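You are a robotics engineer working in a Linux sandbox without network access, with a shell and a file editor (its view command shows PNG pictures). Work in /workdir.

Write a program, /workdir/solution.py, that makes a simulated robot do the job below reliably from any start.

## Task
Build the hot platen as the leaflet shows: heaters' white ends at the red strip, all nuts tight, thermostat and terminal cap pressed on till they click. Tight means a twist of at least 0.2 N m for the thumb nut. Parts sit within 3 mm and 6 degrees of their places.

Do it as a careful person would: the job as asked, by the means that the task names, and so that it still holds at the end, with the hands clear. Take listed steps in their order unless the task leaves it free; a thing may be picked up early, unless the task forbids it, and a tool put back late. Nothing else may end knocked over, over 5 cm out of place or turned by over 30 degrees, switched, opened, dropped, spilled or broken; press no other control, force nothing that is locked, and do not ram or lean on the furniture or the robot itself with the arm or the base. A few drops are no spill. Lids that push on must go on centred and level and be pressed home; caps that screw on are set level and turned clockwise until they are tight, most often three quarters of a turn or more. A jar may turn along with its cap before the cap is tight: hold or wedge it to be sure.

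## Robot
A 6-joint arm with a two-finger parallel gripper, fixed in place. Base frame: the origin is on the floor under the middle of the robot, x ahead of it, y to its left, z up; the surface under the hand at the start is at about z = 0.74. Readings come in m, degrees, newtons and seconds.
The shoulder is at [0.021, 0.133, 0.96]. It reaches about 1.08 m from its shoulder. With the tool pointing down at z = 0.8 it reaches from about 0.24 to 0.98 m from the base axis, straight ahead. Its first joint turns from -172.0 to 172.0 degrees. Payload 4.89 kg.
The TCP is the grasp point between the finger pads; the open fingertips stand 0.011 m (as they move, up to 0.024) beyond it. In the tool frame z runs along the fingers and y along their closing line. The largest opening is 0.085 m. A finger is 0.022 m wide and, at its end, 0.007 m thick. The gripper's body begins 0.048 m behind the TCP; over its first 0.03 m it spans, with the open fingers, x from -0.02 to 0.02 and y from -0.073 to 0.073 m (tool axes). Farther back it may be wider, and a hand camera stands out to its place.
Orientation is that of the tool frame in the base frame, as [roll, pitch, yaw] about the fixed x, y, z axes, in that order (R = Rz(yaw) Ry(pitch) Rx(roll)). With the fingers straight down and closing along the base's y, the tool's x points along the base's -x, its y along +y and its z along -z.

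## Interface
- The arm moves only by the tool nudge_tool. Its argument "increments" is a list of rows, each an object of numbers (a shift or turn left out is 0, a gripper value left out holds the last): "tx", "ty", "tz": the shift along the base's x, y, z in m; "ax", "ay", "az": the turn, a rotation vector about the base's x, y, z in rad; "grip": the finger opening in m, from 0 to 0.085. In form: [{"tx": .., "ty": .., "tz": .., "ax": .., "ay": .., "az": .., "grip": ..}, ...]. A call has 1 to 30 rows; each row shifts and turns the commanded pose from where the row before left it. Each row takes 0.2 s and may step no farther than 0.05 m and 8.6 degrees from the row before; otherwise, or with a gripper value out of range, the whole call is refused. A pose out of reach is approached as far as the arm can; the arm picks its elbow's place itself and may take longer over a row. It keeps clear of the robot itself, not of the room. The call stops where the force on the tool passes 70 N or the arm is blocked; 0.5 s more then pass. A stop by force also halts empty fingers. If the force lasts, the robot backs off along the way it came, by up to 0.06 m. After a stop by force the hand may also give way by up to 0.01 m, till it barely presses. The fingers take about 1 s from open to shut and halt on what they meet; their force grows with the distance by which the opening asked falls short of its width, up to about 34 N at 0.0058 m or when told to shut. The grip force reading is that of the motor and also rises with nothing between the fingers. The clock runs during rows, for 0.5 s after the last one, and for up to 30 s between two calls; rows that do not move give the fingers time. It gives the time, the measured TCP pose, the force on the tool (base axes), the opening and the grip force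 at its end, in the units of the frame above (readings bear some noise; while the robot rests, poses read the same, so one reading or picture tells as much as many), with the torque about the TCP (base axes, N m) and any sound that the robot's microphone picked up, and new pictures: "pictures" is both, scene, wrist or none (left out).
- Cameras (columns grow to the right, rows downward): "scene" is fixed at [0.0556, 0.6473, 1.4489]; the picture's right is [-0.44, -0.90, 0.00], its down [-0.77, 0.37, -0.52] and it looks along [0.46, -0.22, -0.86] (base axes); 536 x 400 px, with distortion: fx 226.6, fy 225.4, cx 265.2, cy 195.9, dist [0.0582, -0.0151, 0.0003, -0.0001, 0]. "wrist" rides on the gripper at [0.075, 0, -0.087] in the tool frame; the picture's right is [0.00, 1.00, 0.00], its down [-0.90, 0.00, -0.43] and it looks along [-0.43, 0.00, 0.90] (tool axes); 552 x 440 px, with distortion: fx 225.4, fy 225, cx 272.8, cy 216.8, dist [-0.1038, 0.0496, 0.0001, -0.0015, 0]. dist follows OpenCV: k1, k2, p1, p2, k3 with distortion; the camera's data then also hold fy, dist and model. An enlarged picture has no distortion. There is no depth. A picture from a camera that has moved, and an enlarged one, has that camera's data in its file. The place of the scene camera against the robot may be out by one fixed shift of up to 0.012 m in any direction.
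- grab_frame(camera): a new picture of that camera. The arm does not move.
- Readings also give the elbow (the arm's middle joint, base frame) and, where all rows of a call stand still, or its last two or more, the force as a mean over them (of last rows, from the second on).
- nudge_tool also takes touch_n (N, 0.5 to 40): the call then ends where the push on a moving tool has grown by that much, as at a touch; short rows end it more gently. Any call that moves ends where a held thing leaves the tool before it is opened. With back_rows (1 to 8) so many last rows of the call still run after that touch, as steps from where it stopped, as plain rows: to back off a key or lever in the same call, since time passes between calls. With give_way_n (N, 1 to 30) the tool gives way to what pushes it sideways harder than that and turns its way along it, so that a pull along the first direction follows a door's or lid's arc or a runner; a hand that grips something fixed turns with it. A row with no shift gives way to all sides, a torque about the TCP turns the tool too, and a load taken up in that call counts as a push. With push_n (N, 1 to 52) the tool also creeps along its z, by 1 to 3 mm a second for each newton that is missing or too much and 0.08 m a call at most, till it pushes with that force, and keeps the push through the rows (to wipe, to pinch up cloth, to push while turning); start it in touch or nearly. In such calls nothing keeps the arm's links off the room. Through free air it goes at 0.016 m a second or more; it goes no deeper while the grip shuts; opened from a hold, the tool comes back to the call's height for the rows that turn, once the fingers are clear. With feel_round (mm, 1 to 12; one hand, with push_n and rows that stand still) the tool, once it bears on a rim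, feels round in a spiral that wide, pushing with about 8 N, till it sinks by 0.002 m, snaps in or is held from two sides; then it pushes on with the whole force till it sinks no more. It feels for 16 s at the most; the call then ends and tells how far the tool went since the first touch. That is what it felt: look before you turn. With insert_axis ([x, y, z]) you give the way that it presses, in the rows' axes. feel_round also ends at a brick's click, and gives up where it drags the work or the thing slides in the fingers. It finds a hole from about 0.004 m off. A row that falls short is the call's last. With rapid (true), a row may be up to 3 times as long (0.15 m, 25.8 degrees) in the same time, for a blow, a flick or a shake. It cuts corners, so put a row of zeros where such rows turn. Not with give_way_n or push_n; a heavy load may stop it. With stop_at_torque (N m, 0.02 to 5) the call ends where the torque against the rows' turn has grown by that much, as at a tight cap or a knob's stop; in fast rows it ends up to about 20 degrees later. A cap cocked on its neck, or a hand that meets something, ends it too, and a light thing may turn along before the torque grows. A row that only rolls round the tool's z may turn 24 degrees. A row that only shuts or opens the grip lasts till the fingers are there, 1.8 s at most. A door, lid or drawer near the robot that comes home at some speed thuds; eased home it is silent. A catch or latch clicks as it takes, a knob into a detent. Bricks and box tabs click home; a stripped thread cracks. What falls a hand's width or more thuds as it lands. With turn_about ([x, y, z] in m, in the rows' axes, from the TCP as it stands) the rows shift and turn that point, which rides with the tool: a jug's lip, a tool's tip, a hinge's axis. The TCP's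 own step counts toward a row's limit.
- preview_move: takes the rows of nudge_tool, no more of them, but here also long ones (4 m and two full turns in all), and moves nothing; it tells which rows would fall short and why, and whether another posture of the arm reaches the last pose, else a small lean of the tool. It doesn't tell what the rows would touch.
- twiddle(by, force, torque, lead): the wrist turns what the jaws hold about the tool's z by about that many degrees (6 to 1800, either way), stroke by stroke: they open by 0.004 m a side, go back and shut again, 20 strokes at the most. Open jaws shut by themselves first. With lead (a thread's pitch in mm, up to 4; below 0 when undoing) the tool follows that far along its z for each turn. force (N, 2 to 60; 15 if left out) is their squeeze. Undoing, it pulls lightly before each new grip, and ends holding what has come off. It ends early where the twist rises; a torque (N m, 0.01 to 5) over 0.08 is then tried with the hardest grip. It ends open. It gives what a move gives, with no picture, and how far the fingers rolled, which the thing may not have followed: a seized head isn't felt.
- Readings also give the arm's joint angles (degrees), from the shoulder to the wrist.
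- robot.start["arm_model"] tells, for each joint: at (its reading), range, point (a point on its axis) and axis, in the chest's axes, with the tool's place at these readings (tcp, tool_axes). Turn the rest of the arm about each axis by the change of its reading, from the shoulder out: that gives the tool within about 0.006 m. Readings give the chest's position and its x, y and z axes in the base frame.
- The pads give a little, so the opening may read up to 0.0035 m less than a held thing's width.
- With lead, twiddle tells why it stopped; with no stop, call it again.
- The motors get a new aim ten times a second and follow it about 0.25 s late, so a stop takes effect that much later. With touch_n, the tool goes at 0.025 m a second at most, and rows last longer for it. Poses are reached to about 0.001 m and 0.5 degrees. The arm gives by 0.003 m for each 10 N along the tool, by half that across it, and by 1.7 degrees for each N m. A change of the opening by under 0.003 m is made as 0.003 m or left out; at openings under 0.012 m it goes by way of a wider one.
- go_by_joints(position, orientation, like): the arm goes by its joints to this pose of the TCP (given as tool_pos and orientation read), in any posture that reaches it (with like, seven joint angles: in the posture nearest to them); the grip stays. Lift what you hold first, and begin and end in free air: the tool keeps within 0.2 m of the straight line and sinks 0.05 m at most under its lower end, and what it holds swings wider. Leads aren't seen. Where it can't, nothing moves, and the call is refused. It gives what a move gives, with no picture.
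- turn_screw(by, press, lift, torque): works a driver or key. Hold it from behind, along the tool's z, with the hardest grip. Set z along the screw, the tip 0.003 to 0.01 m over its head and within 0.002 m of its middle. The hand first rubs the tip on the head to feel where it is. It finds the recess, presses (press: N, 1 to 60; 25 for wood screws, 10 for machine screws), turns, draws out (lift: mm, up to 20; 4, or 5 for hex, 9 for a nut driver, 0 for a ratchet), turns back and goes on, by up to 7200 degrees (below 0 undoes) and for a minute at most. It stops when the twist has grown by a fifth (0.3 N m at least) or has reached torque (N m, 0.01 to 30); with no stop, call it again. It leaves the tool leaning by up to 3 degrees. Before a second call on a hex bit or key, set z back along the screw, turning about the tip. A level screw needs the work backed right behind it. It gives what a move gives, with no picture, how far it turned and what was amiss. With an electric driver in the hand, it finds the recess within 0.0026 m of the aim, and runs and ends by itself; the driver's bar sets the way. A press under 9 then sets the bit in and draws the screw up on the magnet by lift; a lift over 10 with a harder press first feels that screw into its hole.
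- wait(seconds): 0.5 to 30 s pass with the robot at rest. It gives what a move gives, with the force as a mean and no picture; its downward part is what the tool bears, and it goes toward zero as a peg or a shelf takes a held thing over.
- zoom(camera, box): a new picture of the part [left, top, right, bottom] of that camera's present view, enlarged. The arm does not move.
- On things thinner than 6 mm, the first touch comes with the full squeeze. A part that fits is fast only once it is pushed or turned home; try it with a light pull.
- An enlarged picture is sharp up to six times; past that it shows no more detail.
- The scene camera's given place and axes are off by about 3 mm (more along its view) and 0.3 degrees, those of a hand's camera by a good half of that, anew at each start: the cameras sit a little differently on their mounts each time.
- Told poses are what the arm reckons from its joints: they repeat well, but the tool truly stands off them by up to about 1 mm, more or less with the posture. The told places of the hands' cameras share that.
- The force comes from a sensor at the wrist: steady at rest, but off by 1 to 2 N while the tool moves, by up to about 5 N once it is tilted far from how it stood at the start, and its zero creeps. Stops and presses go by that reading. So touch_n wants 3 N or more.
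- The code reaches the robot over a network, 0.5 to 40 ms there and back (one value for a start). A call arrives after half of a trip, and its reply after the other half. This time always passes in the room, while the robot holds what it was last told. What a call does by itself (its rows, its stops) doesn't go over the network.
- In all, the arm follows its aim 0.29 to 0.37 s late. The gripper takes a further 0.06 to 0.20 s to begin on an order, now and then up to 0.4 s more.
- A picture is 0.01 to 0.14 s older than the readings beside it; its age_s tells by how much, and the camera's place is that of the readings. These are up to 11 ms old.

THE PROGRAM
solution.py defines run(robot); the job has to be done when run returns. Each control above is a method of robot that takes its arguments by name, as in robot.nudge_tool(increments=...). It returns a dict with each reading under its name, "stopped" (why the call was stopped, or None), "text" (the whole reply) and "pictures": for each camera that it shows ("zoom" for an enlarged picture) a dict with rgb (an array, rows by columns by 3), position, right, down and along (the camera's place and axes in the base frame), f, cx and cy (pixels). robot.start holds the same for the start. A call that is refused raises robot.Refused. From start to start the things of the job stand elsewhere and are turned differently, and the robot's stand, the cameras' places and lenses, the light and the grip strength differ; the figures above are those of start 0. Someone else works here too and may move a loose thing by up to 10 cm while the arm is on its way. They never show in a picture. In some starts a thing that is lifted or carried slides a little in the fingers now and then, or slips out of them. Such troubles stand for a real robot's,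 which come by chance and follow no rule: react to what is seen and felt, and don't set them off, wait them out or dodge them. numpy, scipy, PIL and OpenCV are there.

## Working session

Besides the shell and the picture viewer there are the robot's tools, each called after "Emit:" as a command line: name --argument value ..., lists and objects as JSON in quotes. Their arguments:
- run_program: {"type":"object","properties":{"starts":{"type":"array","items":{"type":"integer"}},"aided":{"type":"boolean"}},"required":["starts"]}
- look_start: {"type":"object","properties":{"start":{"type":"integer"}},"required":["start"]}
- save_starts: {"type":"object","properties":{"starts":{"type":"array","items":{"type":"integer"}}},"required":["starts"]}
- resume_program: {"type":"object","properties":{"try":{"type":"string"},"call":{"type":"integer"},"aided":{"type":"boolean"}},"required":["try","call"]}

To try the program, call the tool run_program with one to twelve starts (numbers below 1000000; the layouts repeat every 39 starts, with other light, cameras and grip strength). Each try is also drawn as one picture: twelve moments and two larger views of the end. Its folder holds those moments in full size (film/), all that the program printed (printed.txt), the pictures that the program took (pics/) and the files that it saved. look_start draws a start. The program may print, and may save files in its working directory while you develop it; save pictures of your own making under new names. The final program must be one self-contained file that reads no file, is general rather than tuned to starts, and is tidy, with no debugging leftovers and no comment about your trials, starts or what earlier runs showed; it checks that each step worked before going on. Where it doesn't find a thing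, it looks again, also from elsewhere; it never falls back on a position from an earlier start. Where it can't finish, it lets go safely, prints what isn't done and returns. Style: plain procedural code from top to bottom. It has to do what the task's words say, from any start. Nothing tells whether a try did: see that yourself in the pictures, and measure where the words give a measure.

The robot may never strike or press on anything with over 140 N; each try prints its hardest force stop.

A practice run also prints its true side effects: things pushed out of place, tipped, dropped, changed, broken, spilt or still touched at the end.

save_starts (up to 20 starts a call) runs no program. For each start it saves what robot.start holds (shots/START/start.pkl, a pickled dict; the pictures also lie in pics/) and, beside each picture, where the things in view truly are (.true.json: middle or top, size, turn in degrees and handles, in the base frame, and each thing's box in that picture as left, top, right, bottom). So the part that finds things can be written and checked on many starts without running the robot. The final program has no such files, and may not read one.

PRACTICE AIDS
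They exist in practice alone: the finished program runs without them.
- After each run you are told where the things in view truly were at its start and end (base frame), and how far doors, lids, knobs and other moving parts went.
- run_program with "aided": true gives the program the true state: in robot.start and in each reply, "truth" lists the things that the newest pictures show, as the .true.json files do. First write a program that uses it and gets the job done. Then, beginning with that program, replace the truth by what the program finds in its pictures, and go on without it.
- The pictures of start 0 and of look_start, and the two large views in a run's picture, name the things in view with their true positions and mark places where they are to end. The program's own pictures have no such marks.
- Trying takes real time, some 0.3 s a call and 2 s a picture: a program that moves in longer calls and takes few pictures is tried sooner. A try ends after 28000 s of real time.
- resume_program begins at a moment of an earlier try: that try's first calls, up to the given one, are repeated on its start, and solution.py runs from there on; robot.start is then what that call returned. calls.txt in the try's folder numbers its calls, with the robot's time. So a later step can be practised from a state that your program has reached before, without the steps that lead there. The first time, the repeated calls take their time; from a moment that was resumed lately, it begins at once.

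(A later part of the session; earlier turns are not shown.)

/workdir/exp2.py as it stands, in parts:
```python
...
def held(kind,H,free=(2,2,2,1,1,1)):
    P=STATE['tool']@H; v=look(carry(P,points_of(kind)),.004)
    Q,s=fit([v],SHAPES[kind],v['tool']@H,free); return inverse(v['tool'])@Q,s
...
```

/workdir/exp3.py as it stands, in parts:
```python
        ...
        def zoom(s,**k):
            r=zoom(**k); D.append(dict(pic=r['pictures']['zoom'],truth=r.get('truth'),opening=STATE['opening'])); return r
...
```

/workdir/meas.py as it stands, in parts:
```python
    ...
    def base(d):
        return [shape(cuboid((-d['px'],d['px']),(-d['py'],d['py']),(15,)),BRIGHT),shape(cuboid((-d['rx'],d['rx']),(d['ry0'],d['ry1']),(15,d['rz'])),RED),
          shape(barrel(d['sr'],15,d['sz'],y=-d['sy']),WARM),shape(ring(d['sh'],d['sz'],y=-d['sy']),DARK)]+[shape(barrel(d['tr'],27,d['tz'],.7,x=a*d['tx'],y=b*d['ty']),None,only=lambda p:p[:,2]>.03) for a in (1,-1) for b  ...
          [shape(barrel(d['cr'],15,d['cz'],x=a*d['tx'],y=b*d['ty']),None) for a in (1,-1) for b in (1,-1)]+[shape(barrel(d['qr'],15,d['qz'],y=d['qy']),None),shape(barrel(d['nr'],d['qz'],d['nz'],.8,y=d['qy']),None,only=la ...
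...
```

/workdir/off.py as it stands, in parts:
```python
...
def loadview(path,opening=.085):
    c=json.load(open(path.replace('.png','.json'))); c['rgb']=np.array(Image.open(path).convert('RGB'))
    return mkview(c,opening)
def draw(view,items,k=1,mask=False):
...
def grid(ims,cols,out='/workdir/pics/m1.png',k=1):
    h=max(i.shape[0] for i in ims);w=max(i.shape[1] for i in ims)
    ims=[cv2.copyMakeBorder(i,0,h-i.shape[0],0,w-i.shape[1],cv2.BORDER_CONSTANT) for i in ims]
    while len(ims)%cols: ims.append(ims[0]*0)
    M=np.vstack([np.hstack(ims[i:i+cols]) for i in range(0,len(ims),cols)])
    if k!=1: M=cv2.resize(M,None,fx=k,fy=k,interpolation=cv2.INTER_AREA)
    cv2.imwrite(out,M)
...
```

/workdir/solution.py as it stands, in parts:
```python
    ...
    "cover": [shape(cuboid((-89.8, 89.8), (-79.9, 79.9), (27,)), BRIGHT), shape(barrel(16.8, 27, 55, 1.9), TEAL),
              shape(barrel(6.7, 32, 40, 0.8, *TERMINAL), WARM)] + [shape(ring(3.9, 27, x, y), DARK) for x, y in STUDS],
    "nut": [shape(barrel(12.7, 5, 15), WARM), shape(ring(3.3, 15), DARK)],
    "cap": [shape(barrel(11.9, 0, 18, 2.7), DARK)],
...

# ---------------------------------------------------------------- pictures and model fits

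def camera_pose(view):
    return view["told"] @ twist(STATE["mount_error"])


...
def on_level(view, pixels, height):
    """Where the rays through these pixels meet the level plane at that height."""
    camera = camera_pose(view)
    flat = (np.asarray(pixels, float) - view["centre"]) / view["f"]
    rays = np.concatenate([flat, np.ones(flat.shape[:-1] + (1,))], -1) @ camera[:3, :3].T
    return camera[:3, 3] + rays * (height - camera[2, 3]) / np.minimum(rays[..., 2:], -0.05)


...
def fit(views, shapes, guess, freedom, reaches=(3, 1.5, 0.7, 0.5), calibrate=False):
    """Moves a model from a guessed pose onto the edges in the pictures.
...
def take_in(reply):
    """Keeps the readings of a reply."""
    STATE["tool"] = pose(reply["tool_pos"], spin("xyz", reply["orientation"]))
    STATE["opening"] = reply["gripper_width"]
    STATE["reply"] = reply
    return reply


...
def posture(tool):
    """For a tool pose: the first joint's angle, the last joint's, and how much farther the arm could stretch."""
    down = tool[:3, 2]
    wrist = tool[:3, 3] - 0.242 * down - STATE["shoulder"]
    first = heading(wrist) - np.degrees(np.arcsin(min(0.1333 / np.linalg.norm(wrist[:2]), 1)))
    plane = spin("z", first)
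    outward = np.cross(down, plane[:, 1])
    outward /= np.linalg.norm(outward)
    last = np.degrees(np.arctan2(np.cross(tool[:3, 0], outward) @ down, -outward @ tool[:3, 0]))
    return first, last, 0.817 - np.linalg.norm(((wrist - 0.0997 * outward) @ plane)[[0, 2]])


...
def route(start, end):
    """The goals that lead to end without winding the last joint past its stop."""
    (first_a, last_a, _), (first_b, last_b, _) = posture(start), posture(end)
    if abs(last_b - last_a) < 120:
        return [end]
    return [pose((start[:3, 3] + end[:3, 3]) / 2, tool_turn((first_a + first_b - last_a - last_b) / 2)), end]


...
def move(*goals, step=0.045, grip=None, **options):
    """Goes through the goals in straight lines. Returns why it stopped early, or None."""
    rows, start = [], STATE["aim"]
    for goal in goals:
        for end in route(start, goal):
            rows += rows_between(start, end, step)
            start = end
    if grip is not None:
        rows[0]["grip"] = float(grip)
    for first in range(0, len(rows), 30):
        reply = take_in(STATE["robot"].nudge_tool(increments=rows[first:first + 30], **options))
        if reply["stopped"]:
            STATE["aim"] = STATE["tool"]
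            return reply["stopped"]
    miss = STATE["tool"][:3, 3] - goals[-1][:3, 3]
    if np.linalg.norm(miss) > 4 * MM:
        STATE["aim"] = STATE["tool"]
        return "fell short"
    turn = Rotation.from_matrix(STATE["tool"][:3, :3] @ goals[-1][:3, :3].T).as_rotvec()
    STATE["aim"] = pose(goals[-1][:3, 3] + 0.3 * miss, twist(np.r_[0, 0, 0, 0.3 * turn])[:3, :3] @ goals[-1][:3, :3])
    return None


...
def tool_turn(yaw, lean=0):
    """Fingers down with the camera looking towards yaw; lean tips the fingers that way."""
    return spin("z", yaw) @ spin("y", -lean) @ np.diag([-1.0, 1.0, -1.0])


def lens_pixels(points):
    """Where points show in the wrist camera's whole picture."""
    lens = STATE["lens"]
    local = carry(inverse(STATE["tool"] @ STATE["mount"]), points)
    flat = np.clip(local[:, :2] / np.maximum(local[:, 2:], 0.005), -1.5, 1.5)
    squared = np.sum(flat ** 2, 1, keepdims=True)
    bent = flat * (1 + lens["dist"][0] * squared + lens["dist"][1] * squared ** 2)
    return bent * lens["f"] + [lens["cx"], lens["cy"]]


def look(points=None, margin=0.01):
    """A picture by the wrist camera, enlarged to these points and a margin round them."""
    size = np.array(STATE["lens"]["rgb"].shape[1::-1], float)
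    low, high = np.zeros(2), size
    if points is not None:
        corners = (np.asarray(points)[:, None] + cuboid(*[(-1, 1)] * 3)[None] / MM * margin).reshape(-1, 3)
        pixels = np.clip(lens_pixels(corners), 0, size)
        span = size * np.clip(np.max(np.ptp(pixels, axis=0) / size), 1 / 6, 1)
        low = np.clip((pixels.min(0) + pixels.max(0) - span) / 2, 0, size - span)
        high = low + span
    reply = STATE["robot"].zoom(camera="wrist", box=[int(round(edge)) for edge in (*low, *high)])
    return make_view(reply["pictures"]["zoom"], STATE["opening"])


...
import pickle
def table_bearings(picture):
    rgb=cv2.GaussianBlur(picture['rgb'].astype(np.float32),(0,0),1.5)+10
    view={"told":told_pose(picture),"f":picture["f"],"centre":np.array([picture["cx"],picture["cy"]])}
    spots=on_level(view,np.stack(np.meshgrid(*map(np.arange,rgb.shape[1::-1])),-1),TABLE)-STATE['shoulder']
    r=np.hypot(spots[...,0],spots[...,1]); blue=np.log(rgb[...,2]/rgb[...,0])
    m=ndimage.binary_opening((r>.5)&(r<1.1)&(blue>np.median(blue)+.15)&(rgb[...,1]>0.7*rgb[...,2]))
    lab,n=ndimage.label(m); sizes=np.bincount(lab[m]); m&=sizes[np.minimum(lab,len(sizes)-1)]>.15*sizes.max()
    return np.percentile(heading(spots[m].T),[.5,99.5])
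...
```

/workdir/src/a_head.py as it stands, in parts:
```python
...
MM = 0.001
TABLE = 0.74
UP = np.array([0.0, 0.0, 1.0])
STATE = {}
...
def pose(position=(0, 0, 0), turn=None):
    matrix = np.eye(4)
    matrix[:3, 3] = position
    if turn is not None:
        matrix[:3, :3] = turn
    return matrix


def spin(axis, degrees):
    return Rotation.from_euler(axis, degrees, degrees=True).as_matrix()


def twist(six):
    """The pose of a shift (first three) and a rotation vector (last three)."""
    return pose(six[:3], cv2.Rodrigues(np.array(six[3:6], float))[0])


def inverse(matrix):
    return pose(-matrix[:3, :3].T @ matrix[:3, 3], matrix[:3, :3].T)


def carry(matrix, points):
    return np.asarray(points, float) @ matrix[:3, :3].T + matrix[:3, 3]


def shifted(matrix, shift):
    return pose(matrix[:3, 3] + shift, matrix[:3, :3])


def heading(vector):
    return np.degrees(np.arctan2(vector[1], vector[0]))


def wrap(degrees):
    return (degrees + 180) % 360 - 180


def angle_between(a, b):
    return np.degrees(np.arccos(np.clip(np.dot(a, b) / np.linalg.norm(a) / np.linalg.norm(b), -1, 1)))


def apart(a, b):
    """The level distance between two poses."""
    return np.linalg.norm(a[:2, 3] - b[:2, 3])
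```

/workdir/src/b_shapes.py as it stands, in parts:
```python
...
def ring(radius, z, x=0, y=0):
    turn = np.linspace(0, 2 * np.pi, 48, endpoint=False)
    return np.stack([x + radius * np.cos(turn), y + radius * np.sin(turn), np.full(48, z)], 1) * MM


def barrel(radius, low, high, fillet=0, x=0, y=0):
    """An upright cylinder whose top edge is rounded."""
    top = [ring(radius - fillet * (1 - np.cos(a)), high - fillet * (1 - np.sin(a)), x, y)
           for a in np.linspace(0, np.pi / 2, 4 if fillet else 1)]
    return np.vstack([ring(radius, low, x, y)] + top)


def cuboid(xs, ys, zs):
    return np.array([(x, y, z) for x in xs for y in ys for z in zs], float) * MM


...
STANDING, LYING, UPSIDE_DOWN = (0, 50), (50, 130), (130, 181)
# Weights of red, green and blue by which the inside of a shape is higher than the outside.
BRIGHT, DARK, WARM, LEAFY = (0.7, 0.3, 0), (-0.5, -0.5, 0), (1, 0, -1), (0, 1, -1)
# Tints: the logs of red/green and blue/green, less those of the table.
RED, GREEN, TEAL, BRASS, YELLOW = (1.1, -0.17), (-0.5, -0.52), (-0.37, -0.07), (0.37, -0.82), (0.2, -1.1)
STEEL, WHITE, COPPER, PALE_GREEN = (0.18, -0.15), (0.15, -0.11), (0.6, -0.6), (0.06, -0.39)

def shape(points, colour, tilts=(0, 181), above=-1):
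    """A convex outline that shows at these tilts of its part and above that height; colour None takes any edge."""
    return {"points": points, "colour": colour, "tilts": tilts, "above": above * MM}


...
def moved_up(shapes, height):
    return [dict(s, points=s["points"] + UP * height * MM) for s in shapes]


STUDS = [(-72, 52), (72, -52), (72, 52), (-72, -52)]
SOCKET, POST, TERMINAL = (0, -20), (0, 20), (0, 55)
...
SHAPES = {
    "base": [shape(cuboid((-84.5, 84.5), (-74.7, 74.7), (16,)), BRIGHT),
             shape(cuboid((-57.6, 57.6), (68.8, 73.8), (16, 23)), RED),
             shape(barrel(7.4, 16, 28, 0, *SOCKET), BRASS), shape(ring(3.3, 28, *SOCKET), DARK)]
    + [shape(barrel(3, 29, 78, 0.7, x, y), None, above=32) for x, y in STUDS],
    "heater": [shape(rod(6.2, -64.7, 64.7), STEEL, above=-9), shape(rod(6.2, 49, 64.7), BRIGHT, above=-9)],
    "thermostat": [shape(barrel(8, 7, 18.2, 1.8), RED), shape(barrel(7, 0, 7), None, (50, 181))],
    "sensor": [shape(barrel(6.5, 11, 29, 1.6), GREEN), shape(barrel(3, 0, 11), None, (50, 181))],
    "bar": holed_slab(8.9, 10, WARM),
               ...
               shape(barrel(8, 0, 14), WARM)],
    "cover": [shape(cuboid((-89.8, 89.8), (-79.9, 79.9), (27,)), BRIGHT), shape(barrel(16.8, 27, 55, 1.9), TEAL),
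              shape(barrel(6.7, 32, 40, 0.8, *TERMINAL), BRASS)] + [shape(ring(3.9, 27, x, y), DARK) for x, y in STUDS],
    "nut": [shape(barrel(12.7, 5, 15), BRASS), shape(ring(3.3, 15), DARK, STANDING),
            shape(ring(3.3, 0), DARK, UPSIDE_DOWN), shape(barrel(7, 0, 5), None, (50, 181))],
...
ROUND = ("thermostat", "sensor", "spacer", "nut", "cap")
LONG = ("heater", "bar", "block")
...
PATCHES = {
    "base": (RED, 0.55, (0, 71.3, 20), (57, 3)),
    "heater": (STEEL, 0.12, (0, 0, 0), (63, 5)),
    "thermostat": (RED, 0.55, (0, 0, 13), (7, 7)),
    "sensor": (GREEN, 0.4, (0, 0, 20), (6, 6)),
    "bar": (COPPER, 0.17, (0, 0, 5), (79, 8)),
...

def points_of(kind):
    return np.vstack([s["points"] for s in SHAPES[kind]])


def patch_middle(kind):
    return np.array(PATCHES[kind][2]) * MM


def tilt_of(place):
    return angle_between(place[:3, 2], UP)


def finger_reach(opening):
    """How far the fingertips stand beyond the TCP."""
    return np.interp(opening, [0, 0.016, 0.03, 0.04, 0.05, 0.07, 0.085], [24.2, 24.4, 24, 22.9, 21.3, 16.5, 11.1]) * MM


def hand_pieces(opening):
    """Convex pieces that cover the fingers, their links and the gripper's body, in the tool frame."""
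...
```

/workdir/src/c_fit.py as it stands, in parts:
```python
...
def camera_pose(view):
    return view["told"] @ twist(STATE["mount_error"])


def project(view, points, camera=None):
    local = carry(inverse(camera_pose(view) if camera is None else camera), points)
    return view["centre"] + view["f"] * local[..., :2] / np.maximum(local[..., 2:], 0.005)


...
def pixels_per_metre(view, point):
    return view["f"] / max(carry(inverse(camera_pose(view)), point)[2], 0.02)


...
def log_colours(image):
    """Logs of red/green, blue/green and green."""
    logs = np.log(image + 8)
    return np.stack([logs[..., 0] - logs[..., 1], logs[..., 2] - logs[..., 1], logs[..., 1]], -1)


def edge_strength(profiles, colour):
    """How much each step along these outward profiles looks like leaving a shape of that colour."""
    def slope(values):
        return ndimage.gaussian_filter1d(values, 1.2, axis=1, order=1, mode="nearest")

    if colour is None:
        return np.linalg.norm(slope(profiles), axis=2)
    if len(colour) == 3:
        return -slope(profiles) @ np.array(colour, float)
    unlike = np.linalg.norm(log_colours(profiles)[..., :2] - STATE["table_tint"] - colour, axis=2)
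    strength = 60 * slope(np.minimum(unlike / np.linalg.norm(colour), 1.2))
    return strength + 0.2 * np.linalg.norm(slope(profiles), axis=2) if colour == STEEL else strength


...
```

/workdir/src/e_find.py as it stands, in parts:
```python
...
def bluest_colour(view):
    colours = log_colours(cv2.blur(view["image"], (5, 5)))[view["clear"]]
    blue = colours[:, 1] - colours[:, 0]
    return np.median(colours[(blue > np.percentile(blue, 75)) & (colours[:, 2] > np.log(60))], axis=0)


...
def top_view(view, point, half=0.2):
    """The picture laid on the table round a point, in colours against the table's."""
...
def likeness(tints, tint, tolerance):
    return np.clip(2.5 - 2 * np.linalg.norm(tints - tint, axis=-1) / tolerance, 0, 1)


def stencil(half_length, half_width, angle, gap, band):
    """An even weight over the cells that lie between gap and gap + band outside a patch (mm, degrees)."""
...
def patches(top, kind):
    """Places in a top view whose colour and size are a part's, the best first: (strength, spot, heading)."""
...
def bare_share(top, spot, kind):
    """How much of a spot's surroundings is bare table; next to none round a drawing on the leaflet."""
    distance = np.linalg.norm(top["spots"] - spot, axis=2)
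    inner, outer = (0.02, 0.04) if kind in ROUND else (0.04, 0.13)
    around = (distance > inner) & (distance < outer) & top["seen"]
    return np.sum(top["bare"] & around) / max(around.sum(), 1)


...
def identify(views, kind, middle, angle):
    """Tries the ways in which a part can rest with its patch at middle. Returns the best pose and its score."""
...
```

```bash
cd /workdir && python3 - <<'E'
s=open('src/b_shapes.py').read()
s=s.replace('''BRIGHT, DARK, WARM, LEAFY = (0.7, 0.3, 0), (-0.5, -0.5, 0), (1, 0, -1), (0, 1, -1)
''','''BRIGHT, DARK, WARM, LEAFY = (0.7, 0.3, 0), (-0.5, -0.5, 0), (1, 0, -1), (0, 1, -1)
REDDER, GREENER, COOL = (1, -0.5, -0.5), (-0.5, 1, -0.5), (-1, 0.5, 0.5)
''')
s=s.replace('(16, 23)), RED)','(16, 23)), REDDER)').replace('1.8), RED)','1.8), REDDER)').replace('1.6), GREEN)','1.6), GREENER)').replace('1.9), TEAL)','1.9), COOL)')
s=s.replace('barrel(12.7, 5, 15), BRASS','barrel(12.7, 5, 15), WARM').replace('*SOCKET), BRASS','*SOCKET), WARM').replace('*TERMINAL), BRASS','*TERMINAL), WARM')
s=s.replace("STEEL, WHITE, COPPER, PALE_GREEN = (0.18, -0.15), (0.15, -0.11), (0.6, -0.6), (0.06, -0.39)","STEEL, WHITE, COPPER, PALE_GREEN, WOOD = (0.18, -0.15), (0.15, -0.11), (0.6, -0.6), (0.06, -0.39), (0.35, -0.46)")
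open('src/b_shapes.py','w').write(s)
s=open('src/c_fit.py').read()
s=s.replace('''    strength = 60 * slope(np.minimum(unlike / np.linalg.norm(colour), 1.2))
    return strength + 0.2 * np.linalg.norm(slope(profiles), axis=2) if colour == STEEL else strength
''','''    return 60 * slope(np.minimum(unlike / np.linalg.norm(colour), 1.2)) + 0.2 * np.linalg.norm(slope(profiles), axis=2)
''')
open('src/c_fit.py','w').write(s)
E
cat > /tmp/d3.py <<'E'
from off import *
STATE['mount_error']=np.array([-1.4892022,-2.44019513,-1.4808015,1.55277769,-0.40025786,4.83581929])*1e-3
STATE['table_tint']=np.array([-.14,.1])
B=pose([.60156,.41776,.74033],spin('xyz',[.1,-.13,-45.05]))
fs=sorted(glob.glob('runs/013_start1/pics/*zoom.png')); print([f[-12:-9] for f in fs])
ims=[]
for f in fs:
    v=loadview(f,.016)
    for st in STUDS:
        c=carry(B,np.array([*st,66])*MM); u=project(v,c); k=pixels_per_metre(v,c)
        if k>5000 and 60<u[0]<490 and 90<u[1]<350:
            im=draw(v,[([shape(barrel(3,51,66,0,*st),None),shape(barrel(2.5,66,78,0,*st),None)],B)],2)
            h=int(k*.022*2); ims.append(cv2.resize(cv2.getRectSubPix(im,(h*2,h*2),tuple(map(float,u*2))),(320,320))); cv2.putText(ims[-1],f[-12:-9],(5,25),0,.8,(0,0,255),2)
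grid(ims[:10],5)
E
PYTHONPATH=$PYTHONPATH:/workdir python3 /tmp/d3.py
```

```text
['002', '004', '007', '009', '012', '016', '019', '020', '031', '034', '038', '041', '042', '050', '052', '057', '059', '060', '070', '073', '077', '080', '081', '091', '094', '098', '101', '102', '115', '118', '122', '125', '126', '137', '139', '144', '146', '147', '155', '158', '162', '164', '165', '177', '179', '183', '186', '187', '197', '199', '203', '205', '206', '214', '216', '221', '223', '224', '232', '234', '238', '240', '241', '253', '256', '260', '262', '263', '271', '273', '277', '279', '280', '291', '293', '297', '300', '306', '308', '313', '315', '328', '331', '335', '337', '349', '351', '355', '357', '364', '366', '370', '372', '385', '387', '391', '393', '399', '402']
```

View /workdir/pics/m1.png

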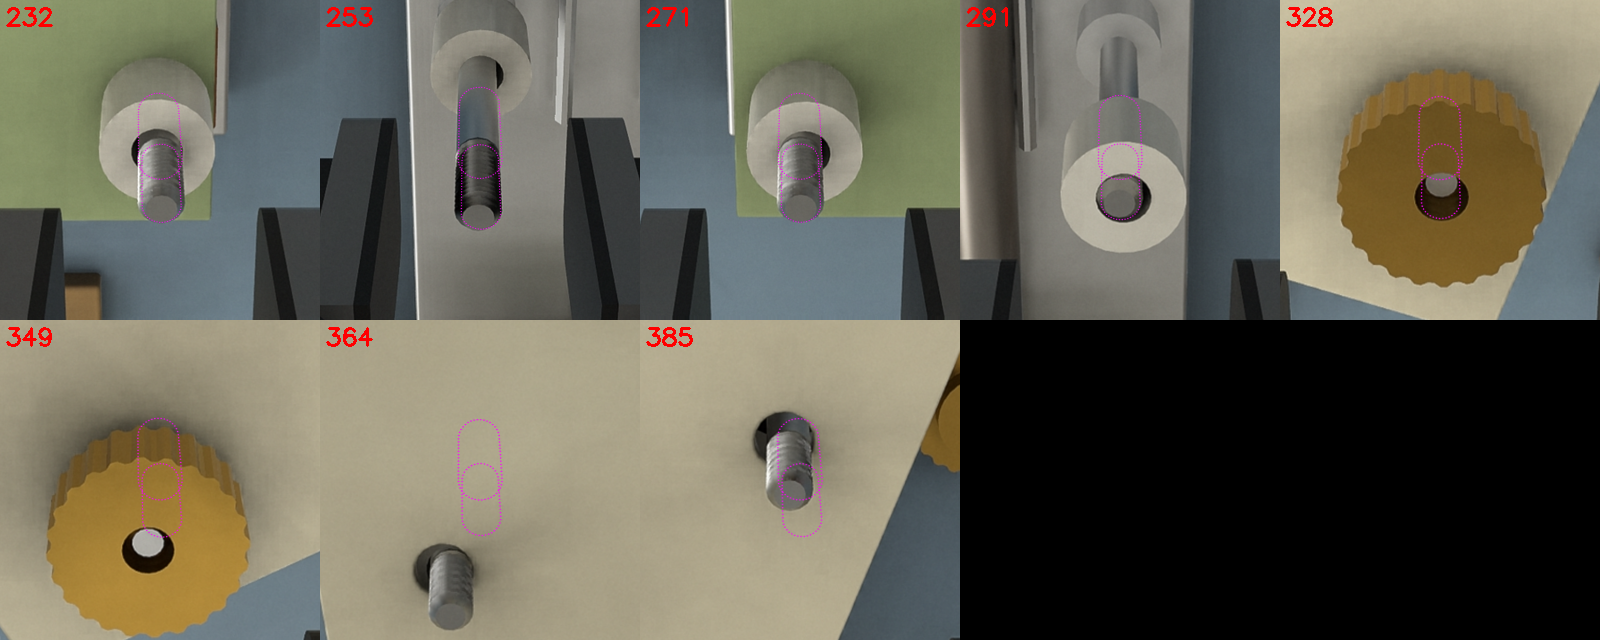

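```bash
cd /workdir
cat > src/d_view.py <<'E'
def told_pose(picture):
    axes = np.stack([picture["right"], picture["down"], picture["along"]], 1)
    return pose(picture["position"], Rotation.from_matrix(axes).as_matrix())


def make_view(picture):
    return {"told": told_pose(picture), "f": picture["f"], "centre": np.array([picture["cx"], picture["cy"]]),
            "image": picture["rgb"].astype(np.float32)}


def make_wrist_view(picture, opening):
    """A view that also holds the tool's pose and the pixels that the hand leaves clear."""
    view = make_view(picture)
    view["tool"] = view["told"] @ inverse(STATE["mount"])
    hand = np.zeros(picture["rgb"].shape[:2], np.uint8)
    for piece in hand_pieces(opening):
        cv2.fillConvexPoly(hand, cv2.convexHull(project(view, carry(view["tool"], piece)).astype(np.int32)), 1)
    view["clear"] = hand == 0
    return view


E
cat > src/f_arm.py <<'E'


# ---------------------------------------------------------------- the arm and the hand's camera

def take_in(reply):
    """Keeps the readings of a reply and hands it on."""
    STATE["tool"] = pose(reply["tool_pos"], spin("xyz", reply["orientation"]))
    STATE["opening"] = reply["gripper_width"]
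    STATE["clicked"] |= any(sound in str(reply.get("heard")) for sound in ("snap", "click"))
    return reply


def call(name, **arguments):
    """Runs a control that ends where it likes. Returns why it stopped."""
    reply = take_in(getattr(STATE["robot"], name)(**arguments))
    STATE["aim"] = STATE["tool"]
    return reply["stopped"] or ""


def radius_of(point):
    return np.linalg.norm((point - STATE["shoulder"])[:2])


def bearing_of(point):
    return heading(point - STATE["shoulder"])


def wrist_for(position, down):
    """For a TCP and its z: the way from the first wrist joint to the second, that joint's height, the spare reach."""
    wrist = position - 0.242 * down - STATE["shoulder"]
    plane = spin("z", heading(wrist) - np.degrees(np.arcsin(min(0.1333 / np.linalg.norm(wrist[:2]), 1))))
    outward = unit(np.cross(down, plane[:, 1]))
    first = wrist - 0.0997 * outward
    return outward, first[2] + STATE["shoulder"][2], 0.817 - np.linalg.norm((first @ plane)[[0, 2]])


def last_joint(tool):
    outward = wrist_for(tool[:3, 3], tool[:3, 2])[0]
    return np.degrees(np.arctan2(np.cross(tool[:3, 0], outward) @ tool[:3, 2], -outward @ tool[:3, 0]))


def with_last_joint(position, down, degrees):
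    outward = wrist_for(position, down)[0]
    x = np.sin(np.radians(degrees)) * np.cross(outward, down) - np.cos(np.radians(degrees)) * outward
    return pose(position, np.stack([x, np.cross(down, x), down], 1))


def within_reach(tool):
    _, height, spare = wrist_for(tool[:3, 3], tool[:3, 2])
    return spare > 0.009 and height > TABLE + 0.11 and abs(last_joint(tool)) < 166


def drawn_in(tool):
    """The pose itself, or drawn towards the robot till the arm reaches it."""
    while wrist_for(tool[:3, 3], tool[:3, 2])[2] < 0.004 and radius_of(tool[:3, 3]) > 0.5:
        tool = shifted(tool, -0.003 * towards(bearing_of(tool[:3, 3])))
    return tool


def route(start, end):
    """The goals that lead to end without winding the last joint past its stop."""
    first, last = last_joint(start), last_joint(end)
    count = int(abs(last - first) // 60) + 1
    between = [(start * (1 - share) + end * share, first + (last - first) * share)
               for share in np.arange(1, count) / count]
    return [drawn_in(with_last_joint(mix[:3, 3], unit(mix[:3, 2]), joint)) for mix, joint in between] + [end]


def difference(start, end):
    """The shift and the turn, in the base's axes, that lead from one pose to another."""
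    return np.r_[end[:3, 3] - start[:3, 3], Rotation.from_matrix(end[:3, :3] @ start[:3, :3].T).as_rotvec()]


def changed(tool, change):
    return pose(tool[:3, 3] + change[:3], twist(change)[:3, :3] @ tool[:3, :3])


def rows_between(start, end, step):
    change = difference(start, end)
    count = int(max(np.linalg.norm(change[:3]) / step, np.degrees(np.linalg.norm(change[3:])) / 8.4)) + 1
    return [dict(zip(("tx", "ty", "tz", "ax", "ay", "az"), map(float, change / count))) for _ in range(count)]


def move(*goals, step=0.045, grip=None, **options):
    """Goes through the goals in straight lines. Returns why it stopped early, or an empty text."""
    rows, start = [], STATE["aim"]
    for goal in goals:
        for end in route(start, goal):
            rows += rows_between(start, end, step)
            start = end
    if grip is not None:
        rows[min(3, len(rows) - 1)]["grip"] = float(grip)
    for first in range(0, len(rows), 30):
        stopped = call("nudge_tool", increments=rows[first:first + 30], **options)
        if stopped:
            return stopped
    miss = difference(goals[-1], STATE["tool"])
    if np.linalg.norm(miss[:3]) > 4 * MM:
        return "fell short"
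    STATE["aim"] = changed(goals[-1], 0.3 * miss)
    return ""


def rise(height, **options):
    return move(drawn_in(shifted(STATE["aim"], height * UP)), step=0.02, **options)


def travel(goal, hanging=0.03, grip=None):
    """Goes to a goal by a height at which all that hangs below the TCP clears the platen."""
    start = STATE["aim"]
    height = TABLE + 0.108 + hanging
    goals = [shifted(end, max(height - end[2, 3], 0) * UP) for end in (start, goal)]
    return move(*map(drawn_in, goals + [goal]), grip=grip)


def settle(goal, points):
    """Corrects the arm's small misses till these points of the tool stand where the goal wants them."""
    for _ in range(4):
        if np.abs(carry(goal, points) - carry(STATE["tool"], points))[:, :2].max() < 0.3 * MM:
            return
        aim = changed(STATE["aim"], 0.6 * difference(STATE["tool"], goal))
        if move(shifted(aim, 0.003 * UP), aim):
            return


def push(newtons, **options):
    return call("nudge_tool", increments=[{}] * 3, push_n=newtons, insert_axis=[0, 0, -1], **options)


def set_grip(opening):
    take_in(STATE["robot"].nudge_tool(increments=[{"grip": float(opening)}]))


def tool_turn(yaw, lean=0):
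    """Fingers down with the camera looking towards yaw; lean tips the fingers that way."""
    return spin("yz", [-lean, yaw]) @ np.diag([-1.0, 1.0, -1.0])


def lens_pixels(points):
    """Where points show in the wrist camera's whole picture."""
    lens = STATE["lens"]
    local = carry(inverse(STATE["tool"] @ STATE["mount"] @ twist(STATE["mount_error"])), points)
    flat = np.clip(local[:, :2] / np.maximum(local[:, 2:], 0.005), -1.5, 1.5)
    squared = np.sum(flat ** 2, 1, keepdims=True)
    bent = flat * (1 + lens["dist"][0] * squared + lens["dist"][1] * squared ** 2)
    return bent * lens["f"] + [lens["cx"], lens["cy"]]


def look(points, margin):
    """A picture by the wrist camera, enlarged to these points and a margin round them."""
    size = np.array(STATE["lens"]["rgb"].shape[1::-1], float)
    corners = (np.reshape(points, (-1, 1, 3)) + cuboid(*[(-1, 1)] * 3) / MM * margin).reshape(-1, 3)
    pixels = np.clip(lens_pixels(corners), 0, size)
    span = size * np.clip(np.max(np.ptp(pixels, axis=0) / size), 1 / 6, 1)
    low = np.clip((pixels.min(0) + pixels.max(0) - span) / 2, 0, size - span)
    reply = STATE["robot"].zoom(camera="wrist", box=[int(round(edge)) for edge in (*low, *(low + span))])
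    return make_wrist_view(reply["pictures"]["zoom"], STATE["opening"])
E
python3 - <<'E'
s=open('/workdir/src/a_head.py').read()
s=s.replace('''def wrap(degrees):
    return (degrees + 180) % 360 - 180
''','''def towards(degrees):
    return np.array([np.cos(np.radians(degrees)), np.sin(np.radians(degrees)), 0])


def unit(vector):
    return vector / np.linalg.norm(vector)
''')
s=s.replace("np.dot(a, b) / np.linalg.norm(a) / np.linalg.norm(b)","unit(a) @ unit(b)")
s=s.replace('''def apart(a, b):
    """The level distance between two poses."""
    return np.linalg.norm(a[:2, 3] - b[:2, 3])''','''def apart(a, b):
    """The level distance between two points."""
    return np.linalg.norm((a - b)[:2])''')
open('/workdir/src/a_head.py','w').write(s)
s=open('/workdir/src/b_shapes.py').read()
s=s.replace('''

def points_of(kind):''','''
# Each part's width between the fingers and the height of its grip point.
GRIPS = {"heater": (12.3, 1), "thermostat": (15.8, 13), "sensor": (12.8, 22), "bar": (18, 7), "block": (38, 8),
         "spacer": (15.6, 8), "cover": (34, 40), "nut": (25, 11), "cap": (23.8, 10)}

# The leaflet's steps in their order, with the seats on the base (x, y, z, turn).
SEATS = {
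    "heater": [(x, 0, 22.2, 90) for x in (-17.6, 17.6, -46.8, 46.8)],
    "thermostat": [(*POST, 26, 0)],
    "sensor": [(*SOCKET, 17, 0)],
    "bar": [(0, y, 28.6, 0) for y in (52, -52)],
    "block": [(0, y, 38.8, 0) for y in (52, -52)],
    "spacer": [(x, y, 51, 0) for x, y in STUDS],
    "cover": [(0, 0, 41, 0)],
    "nut": [(x, y, 68, 0) for x, y in STUDS],
    "cap": [(*TERMINAL, 73, 0)],
}
# How far over its seat a part first meets what it goes on to, and below what height it has found its way.
ENTRIES = {"heater": (10, 12), "thermostat": (7, 4), "sensor": (11, 2), "bar": (50, 2), "block": (40, 2),
           "spacer": (28, 2), "cover": (13, 2), "nut": (11, 7.5), "cap": (9, 6)}
CLICKING = ("thermostat", "cap")

# What the hand has to keep clear of on the bare base.
BASE_SOLIDS = ([cuboid((-85, 85), (-75, 75), (16,)), ring(7.4, 28, *SOCKET), ring(8, 26, *POST), ring(3, 32, *POST)]
               + [cuboid((-58, 58), (31 * side, 74 * side), (25,)) for side in (-1, 1)]
               + [ring(6, 79, x, y) for x, y in STUDS])


def width_of(kind):
    return GRIPS[kind][0] * MM


def points_of(kind):''')
open('/workdir/src/b_shapes.py','w').write(s)
E
cat > src/g_look.py <<'E'


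# ---------------------------------------------------------------- looking for the base and the parts

def table_bearings(picture):
    """The bearings between which the fixed camera sees the blue table within reach."""
    view = make_view(picture)
    colours = log_colours(cv2.GaussianBlur(view["image"], (0, 0), 1.5))
    spots = on_level(view, np.stack(np.meshgrid(*map(np.arange, colours.shape[1::-1])), -1), TABLE) - STATE["shoulder"]
    radius = np.hypot(spots[..., 0], spots[..., 1])
    blue = colours[..., 1] - colours[..., 0]
    table = ndimage.binary_opening((radius > 0.5) & (radius < 1.1) & (blue > np.median(blue) + 0.15))
    if not table.any():
        return bearing_of(STATE["tool"][:3, 3]) + np.array([-50, 50])
    labels = ndimage.label(table)[0]
    sizes = np.bincount(labels.ravel(), table.ravel())
    tint = np.median(colours[labels == np.argmax(sizes)], axis=0)[:2]
    table &= (sizes[labels] > 0.15 * sizes.max()) & (np.linalg.norm(colours[..., :2] - tint, axis=2) < 0.07)
    return np.percentile(heading(spots[table].T), [1, 99])


def stand_over(point, height=0.31, slant=0, grip=0.085):
    """Puts the camera at that height, looking at a point from the side by slant degrees, short of the leaflet."""
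    yaw = bearing_of(point) + (90 if last_joint(STATE["tool"]) < 0 else -90)
    turn = tool_turn(yaw, -10)
    eye = STATE["shoulder"] + min(radius_of(point), 0.78) * towards(bearing_of(point))
    eye[2] = TABLE + height
    travel(pose(eye - height * np.tan(np.radians(slant)) * towards(yaw) - turn @ STATE["mount"][:3, 3], turn), grip=grip)


def overview(point, grip=0.085):
    stand_over(point, grip=grip)
    return look(carry(pose(point, spin("z", bearing_of(point))), cuboid((-180, 180), (-140, 140), (0,))), 0)


def survey(radii, spare):
    """Takes pictures of the whole table, along arcs of these radii that end spare degrees beyond its ends."""
    low, high = STATE["bearings"] + [-spare, spare]
    bearings = np.linspace(low, high, int((high - low) / 14) + 2)
    points, views = [], []
    for radius in radii:
        if abs(bearing_of(STATE["tool"][:3, 3]) - bearings[0]) > abs(high - low) / 2:
            bearings = bearings[::-1]
        for bearing in bearings:
            points.append(STATE["shoulder"] * [1, 1, 0] + radius * towards(bearing) + TABLE * UP)
            views.append(overview(points[-1]))
    STATE.setdefault("table_tint", np.median([bluest_colour(view)[:2] for view in views], axis=0))
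    STATE["survey"] = [top_view(view, point, 0.25) for view, point in zip(views, points)]


def seat_pose(seat):
    return STATE["base"] @ pose(np.array(seat[:3]) * MM, spin("z", seat[3]))


def free_seats(kind):
    return [seat for seat in SEATS[kind] if (kind, seat) not in STATE["placed"]]


def patch_point(top, spot, kind):
    """Follows the ray to a patch in a top view till it meets the platen or the table."""
    view = top["view"]
    pixel = project(view, spot)
    lift = max(patch_middle(kind)[2], 0.012)
    if kind != "base":
        ground = ground_round(spot)
        for height in np.arange(0.1, 0, -0.002):
            point = on_level(view, pixel, TABLE + height + min(lift, 0.012))
            if heights_at(ground, point[None])[0, 0] >= height:
                return point
    return on_level(view, pixel, TABLE + lift)


def built_in(kind, top, spot):
    """Whether a patch belongs to the base or to a part that is already in its seat."""
    if kind == "base":
        return False
    own = [carry(seat_pose(seat), patch_middle(other)) for other, seat in STATE["placed"] if other == kind]
    if kind == "nut":
        own += list(carry(STATE["base"], np.array([(*SOCKET, 25), (*TERMINAL, 77)]) * MM))
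    view = top["view"]
    return any(apart(on_level(view, project(view, spot), point[2]), point) < 0.012 for point in own)


def sightings(tops, kind):
    """The loose parts of a kind in these top views, the likeliest first: (middle, heading)."""
    marks = [(*patch, top) for top in tops for patch in patches(top, kind)]
    found = []
    for _, spot, angle, top in sorted(marks, key=lambda mark: -mark[0])[:24]:
        middle = patch_point(top, spot, kind)
        on_platen = kind != "base" and middle[2] > TABLE + 0.045 or "base" in STATE and apart(
            middle, STATE["base"][:3, 3]) < 0.1
        if any(apart(middle, other) < 0.015 for other, _ in found) or built_in(kind, top, spot):
            continue
        if (on_platen or bare_share(top, spot, kind) > 0.2) and identify([top["view"]], kind, middle, angle)[1] > 0.4:
            found.append((middle, angle))
    return found


def crossing(rays):
    """The point nearest to some lines, each given by two points."""
    across = [np.eye(3) - np.outer(unit(b - a), unit(b - a)) for a, b in rays]
    return np.linalg.solve(sum(across), sum(m @ a for m, (a, _) in zip(across, rays)))


def inspect(kind, point):
    """Looks for a part at and round a point, and measures it from two sides. Returns its pose and the top views."""
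    for _ in range(2):
        wide = top_view(overview(point), point)
        seen = sorted(sightings([wide], kind), key=lambda sighting: apart(sighting[0], point))
        if not seen or apart(seen[0][0], point) < 0.04:
            break
        point = seen[0][0]
    STATE["leads"] += [m for m, _ in seen[1:] if all(apart(m, lead) > 0.015 for lead in STATE["leads"])]
    for middle, angle in seen[:2]:
        stand_over(middle, 0.225, 19)
        extent = {"base": 0.1, "cover": 0.09}.get(kind, PATCHES[kind][3][0] * MM)
        close = top_view(look([middle + side * extent * towards(angle) for side in (-1, 1)],
                              0.09 if kind in ("base", "cover") else 0.035), point)
        eyes = [camera_pose(top["view"])[:3, 3] for top in (wide, close)]
        crossings = [crossing([(eyes[0], middle), (eyes[1], spot)]) for _, spot, _ in patches(close, kind)]
        crossings = sorted((c for c in crossings if np.linalg.norm(c - middle) < 0.03),
                           key=lambda c: np.linalg.norm(c - middle))
        views = [wide["view"], close["view"]]
        place, score = max((identify(views, kind, guess, angle) for guess in crossings[:1] + [middle]),
                           key=lambda result: result[1])
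        if score > 0.42:
            return place, [wide, close]
    return None


def search(kind):
    """Finds a loose part: where it was last seen, else on the platen, else by looking over the table again."""
    for radii, spare in (((0.6, 0.92), -3), ((0.48, 0.75, 1.0), 10), (None, None)):
        if "base" in STATE:
            STATE["leads"].append(STATE["base"][:3, 3])
        for _ in range(10):
            if not STATE["leads"]:
                break
            found = inspect(kind, STATE["leads"].pop(0))
            if found:
                return found
        if radii:
            survey(radii, spare)
            STATE["leads"] = [middle for middle, _ in sightings(STATE["survey"], kind)]
    return None


def calibrate():
    """Looks at the base from four sides, and fits its pose together with the camera's mount."""
    middle = carry(STATE["base"], [0, 0, 0.03])
    views = []
    for yaw, lean in ((90, 0), (0, -20), (0, 20), (-90, 0))[::1 if last_joint(STATE["tool"]) < 0 else -1]:
        turn = tool_turn(bearing_of(middle) + yaw, lean)
        sight = turn @ STATE["mount"][:3, :3] @ spin("x", 10)[:, 2]
        travel(pose(middle - 0.25 * sight - turn @ STATE["mount"][:3, 3], turn))
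        views.append(look(carry(STATE["base"], points_of("base")), 0.008))
    STATE["base"], score = fit(views, SHAPES["base"], STATE["base"], (5, 5, 1.5, 0.2, 0.2, 3), (7, 5, 3, 2, 1, 0.7, 0.5), True)
    return score > 0.45


def find_base():
    for _ in range(3):
        STATE.pop("base", None)
        STATE["mount_error"] = np.zeros(6)
        STATE["leads"] = [middle for middle, _ in sightings(STATE["survey"], "base")]
        found = search("base")
        if not found:
            return False
        STATE["base"] = found[0]
        if calibrate():
            return True
    return False


def track_base():
    """Measures the platen afresh from where the hand is, since it slides easily. Tells whether it was there."""
    closed = not free_seats("cover")
    shapes = moved_up(SHAPES["cover"], SEATS["cover"][0][2]) if closed else SHAPES["base"]
    view = look(carry(STATE["base"], np.vstack([s["points"] for s in shapes])), 0.004)
    place, score = max((fit([view], shapes, STATE["base"], freedom, reaches) for freedom, reaches in (
        ((1, 1, 0.2, 0, 0, 0.5), (1.5, 1, 0.7, 0.5)), ((4, 4, 0.2, 0, 0, 2), (4, 2.5, 1.5, 0.7, 0.5)),
        ((10, 10, 0.2, 0, 0, 6), (14, 10, 6, 4, 2, 1, 0.5)))), key=lambda result: result[1])
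    if score > 0.25:
        STATE["base"] = place
    return score > 0.25
E
cat > src/h_plan.py <<'E'


# ---------------------------------------------------------------- choosing where and how to grip and to let go

def clutter(tops, kind, place):
    """Heights for all but the part itself that these top views show: flat things, small things, and big ones."""
    wide = tops[0]
    taken = wide["seen"].copy()
    for top in tops:
        own = np.zeros(taken.shape, np.uint8)
        shadow = on_level(top["view"], project(top["view"], carry(place, points_of(kind))), top["spots"][0, 0, 2])
        cv2.fillConvexPoly(own, cv2.convexHull(np.int32((shadow - top["spots"][0, 0])[:, :2] / CELL + 0.5)), 1)
        taken &= ~(top["bare"] | top["seen"] & ndimage.binary_dilation(own, iterations=2))
    local = np.abs(carry(inverse(STATE["base"]), wide["spots"]))
    platen = (local[..., 0] < 0.095) & (local[..., 1] < 0.085)
    taken = ndimage.binary_opening(taken & ~platen, np.ones((2, 2)))
    depth = ndimage.distance_transform_edt(taken | ~wide["seen"]) * CELL
    big = (depth > 0.07) & taken
    flat = np.max([likeness(wide["tint"], tint, 0.2) for tint in (WOOD, COPPER, PALE_GREEN)], axis=0) > 0.5
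    heights = np.where(flat, 0.011, 0.02) * taken
    if big.any():
        heights = np.maximum(heights, 2 * depth * taken * (ndimage.distance_transform_edt(~big) * CELL < 0.08))
    return heights


def ground_round(point, loose=None):
    """Height maps round a point, a cell to the mm: the platen, loose things, and both with a margin."""
    corner = point[:2] - 0.2
    firm = np.zeros((400, 400), np.float32)
    solids = [carry(STATE["base"], solid) for solid in BASE_SOLIDS]
    solids += [carry(seat_pose(seat), s["points"]) for kind, seat in STATE["placed"] for s in SHAPES[kind]]
    for solid in sorted(solids, key=lambda points: points[:, 2].max()):
        cv2.fillConvexPoly(firm, cv2.convexHull(np.int32((solid[:, :2] - corner) / MM + 0.5)), solid[:, 2].max() - TABLE)
    loose = np.zeros_like(firm) if loose is None else cv2.resize(np.float32(loose), (400, 400), interpolation=0)
    near = cv2.dilate(np.maximum(firm, loose), cv2.getStructuringElement(cv2.MORPH_ELLIPSE, (13, 13)))
    return {"corner": corner, "layers": np.pad(np.stack([firm, loose, near], -1), ((1, 1), (1, 1), (0, 0)))}


def heights_at(ground, points):
    cells = np.clip(np.int32((points[:, :2] - ground["corner"]) / MM + 1.5), 0, 401)
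    return ground["layers"][cells[:, 1], cells[:, 0]]


def hand_points(opening):
    """Points all over the hand, its camera and the wrist, in the tool frame."""
    pieces = hand_pieces(opening) + [cuboid((45, 98), (-30, 30), (-120, -80)), cuboid((-36, 36), (-36, 36), (-280, -85))]
    shares = np.arange(4)[:, None] / 6
    points = [(piece[:, None, None] * shares + piece[None, :, None] * (1 - shares)).reshape(-1, 3) for piece in pieces]
    return np.unique(np.round(np.vstack(points), 4), axis=0)


def crowding(tool, hand, ground):
    """What it costs to have the hand there: endless if it meets the table or the platen."""
    points = carry(tool, hand)
    depths = heights_at(ground, points) - (points[:, 2:] - TABLE)
    if depths[:, 0].max() > MM:
        return np.inf
    return np.sum(np.clip(depths[:, 1:] / 0.004, 0, 1) * [1, 0.05])


def lean_of(tool):
    return angle_between(tool[:3, 2], -UP)


def grasps(kind, place):
    """The tool poses that grip a part where it lies, each with a cost for leaning or being off its middle."""
    if kind in LONG or LYING[0] < tilt_of(place) < LYING[1]:
        yaws = heading(place[:3, 0 if kind in LONG else 2]) + np.array([0, 180])
    else:
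        yaws = range(0, 360, 15)
    rolls = (0, -4, 4, -8, 8) if kind in LONG else (0,)
    offsets = (0, -8, 8, -16, 16, -24, 24, -32, 32, -42, 42) if kind in LONG else (0,)
    tips = cuboid((-11, 11), np.array([-1, 1]) * (GRIPS[kind][0] / 2 + 11), (5,))
    found = []
    for yaw in yaws:
        for lean in (0, -5, 5, -10, 10, -20, 20, -30, 30, -45, 45, -55, -62):
            for roll in rolls:
                turn = tool_turn(yaw, lean) @ spin("x", roll)
                for offset in offsets:
                    spot = carry(place, np.array([offset, 0, GRIPS[kind][1]]) * MM)
                    spot[2] = max(spot[2], TABLE + 0.002 - np.min(tips @ turn[2]))
                    tool = pose(spot - turn[:, 2] * (finger_reach(width_of(kind)) - 0.005), turn)
                    found.append((0.08 * abs(lean) + 0.5 * abs(roll) + 0.12 * abs(offset), tool))
    return sorted(found, key=lambda grasp: grasp[0])


def as_gripped(kind, held):
    """A part's pose in the tool frame once the pads have centred it and turned it square to them."""
    position = held[:3, 3] * [1, 0, 1]
    if kind == "cover":
        return pose(position, held[:3, :3])
    axis = unit(held[:3, 0 if kind in LONG else 2] * [1, 0, 1])
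    side = np.array([0, -np.sign(axis[0]) or 1, 0])
    if kind in LONG:
        return pose(position, np.stack([axis, side, np.cross(axis, side)], 1))
    return pose(position, np.stack([np.cross(side, axis), side, axis], 1))


def plan_release(kind, held, targets, ground):
    """The best of the tool poses that put a held part at one of the targets: (cost, target's number, pose)."""
    hand = STATE["hands"][kind]
    turns = range(0, 360, 15) if kind in ROUND else (0, 180) if kind in ("bar", "block") else (0,)
    best = np.inf, None, None
    for number, target in enumerate(targets):
        for turn in turns:
            tool = target @ pose(turn=spin("z", turn)) @ inverse(held)
            cost = 0.5 * number + 0.1 * lean_of(tool)
            if cost < best[0] and lean_of(tool) < 65 and within_reach(tool):
                cost += abs(last_joint(tool)) / 150 + min(crowding(tool, hand, ground), np.inf)
                cost += 15 * apart(carry(tool, STATE["mount"][:3, 3]), ground["corner"] + 0.2 if False else np.r_[ground["corner"] + 0.2, 0])
                if cost < best[0]:
                    best = cost, number, tool
    return best


def plan_grasp(kind, place, ground, targets, target_ground, failed):
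    """The best grasp from which the part can be put at one of the targets: (cost, pose)."""
    best = np.inf, None
    for cost, tool in grasps(kind, place):
        if cost >= best[0]:
            break
        cost += 20 * sum(np.abs(difference(tool, other) / ([0.006] * 3 + [0.4] * 3)).max() < 1 for other in failed)
        if cost < best[0] and within_reach(tool):
            cost += abs(last_joint(tool)) / 100 + crowding(tool, STATE["hands"][kind], ground)
            if cost < best[0]:
                cost += plan_release(kind, as_gripped(kind, inverse(tool) @ place), targets, target_ground)[0]
                if cost < best[0]:
                    best = cost, tool
    return best


def resting_places(kind, place):
    """Looks for bare table near a part and well within reach. Returns the poses in which it could rest there."""
    point = place[:3, 3]
    stand_over(point, grip=None)
    top = top_view(look(point, 0.5), point, 0.36)
    local = np.abs(carry(inverse(place), top["spots"]) - (0 if kind in ("cover",) else patch_middle(kind))) / MM
    size = (90, 80) if kind == "cover" else PATCHES[kind][3]
    own = (local[..., 0] < size[0] + 25) & (local[..., 1] < size[1] + 25) if kind == "cover" else False
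    angle = heading(place[:3, 0]) if kind == "cover" else bearing_of(point) + 90
    room = stencil(*size, angle, -99, 99 + (12 if kind == "cover" else 28))
    taken = cv2.filter2D(np.float32(~(top["bare"] | own)), -1, room, borderType=cv2.BORDER_REPLICATE)
    radius = np.linalg.norm((top["spots"] - STATE["shoulder"])[..., :2], axis=2)
    cost = 20 * taken + np.linalg.norm(top["spots"] - point, axis=2) + 10 * np.maximum(radius - 0.87, 0)
    spot = top["spots"][np.unravel_index(np.argmin(cost), cost.shape)]
    turns = [spin("z", angle), spin("z", angle + 180)][:2 if kind == "heater" else 1]
    if kind in ROUND:
        lying = [spin("yz", [90, angle]), spin("yz", [90, angle + 180])]
        turns = lying if kind == "sensor" else turns + (lying if tilt_of(place) > LYING[1] else [])
    places = [pose(spot - turn @ patch_middle(kind), turn) for turn in turns]
    return [shifted(p, (TABLE - min(carry(p, solid_of(kind))[:, 2])) * UP) for p in places]
E
echo
```

```text
(no output)
```

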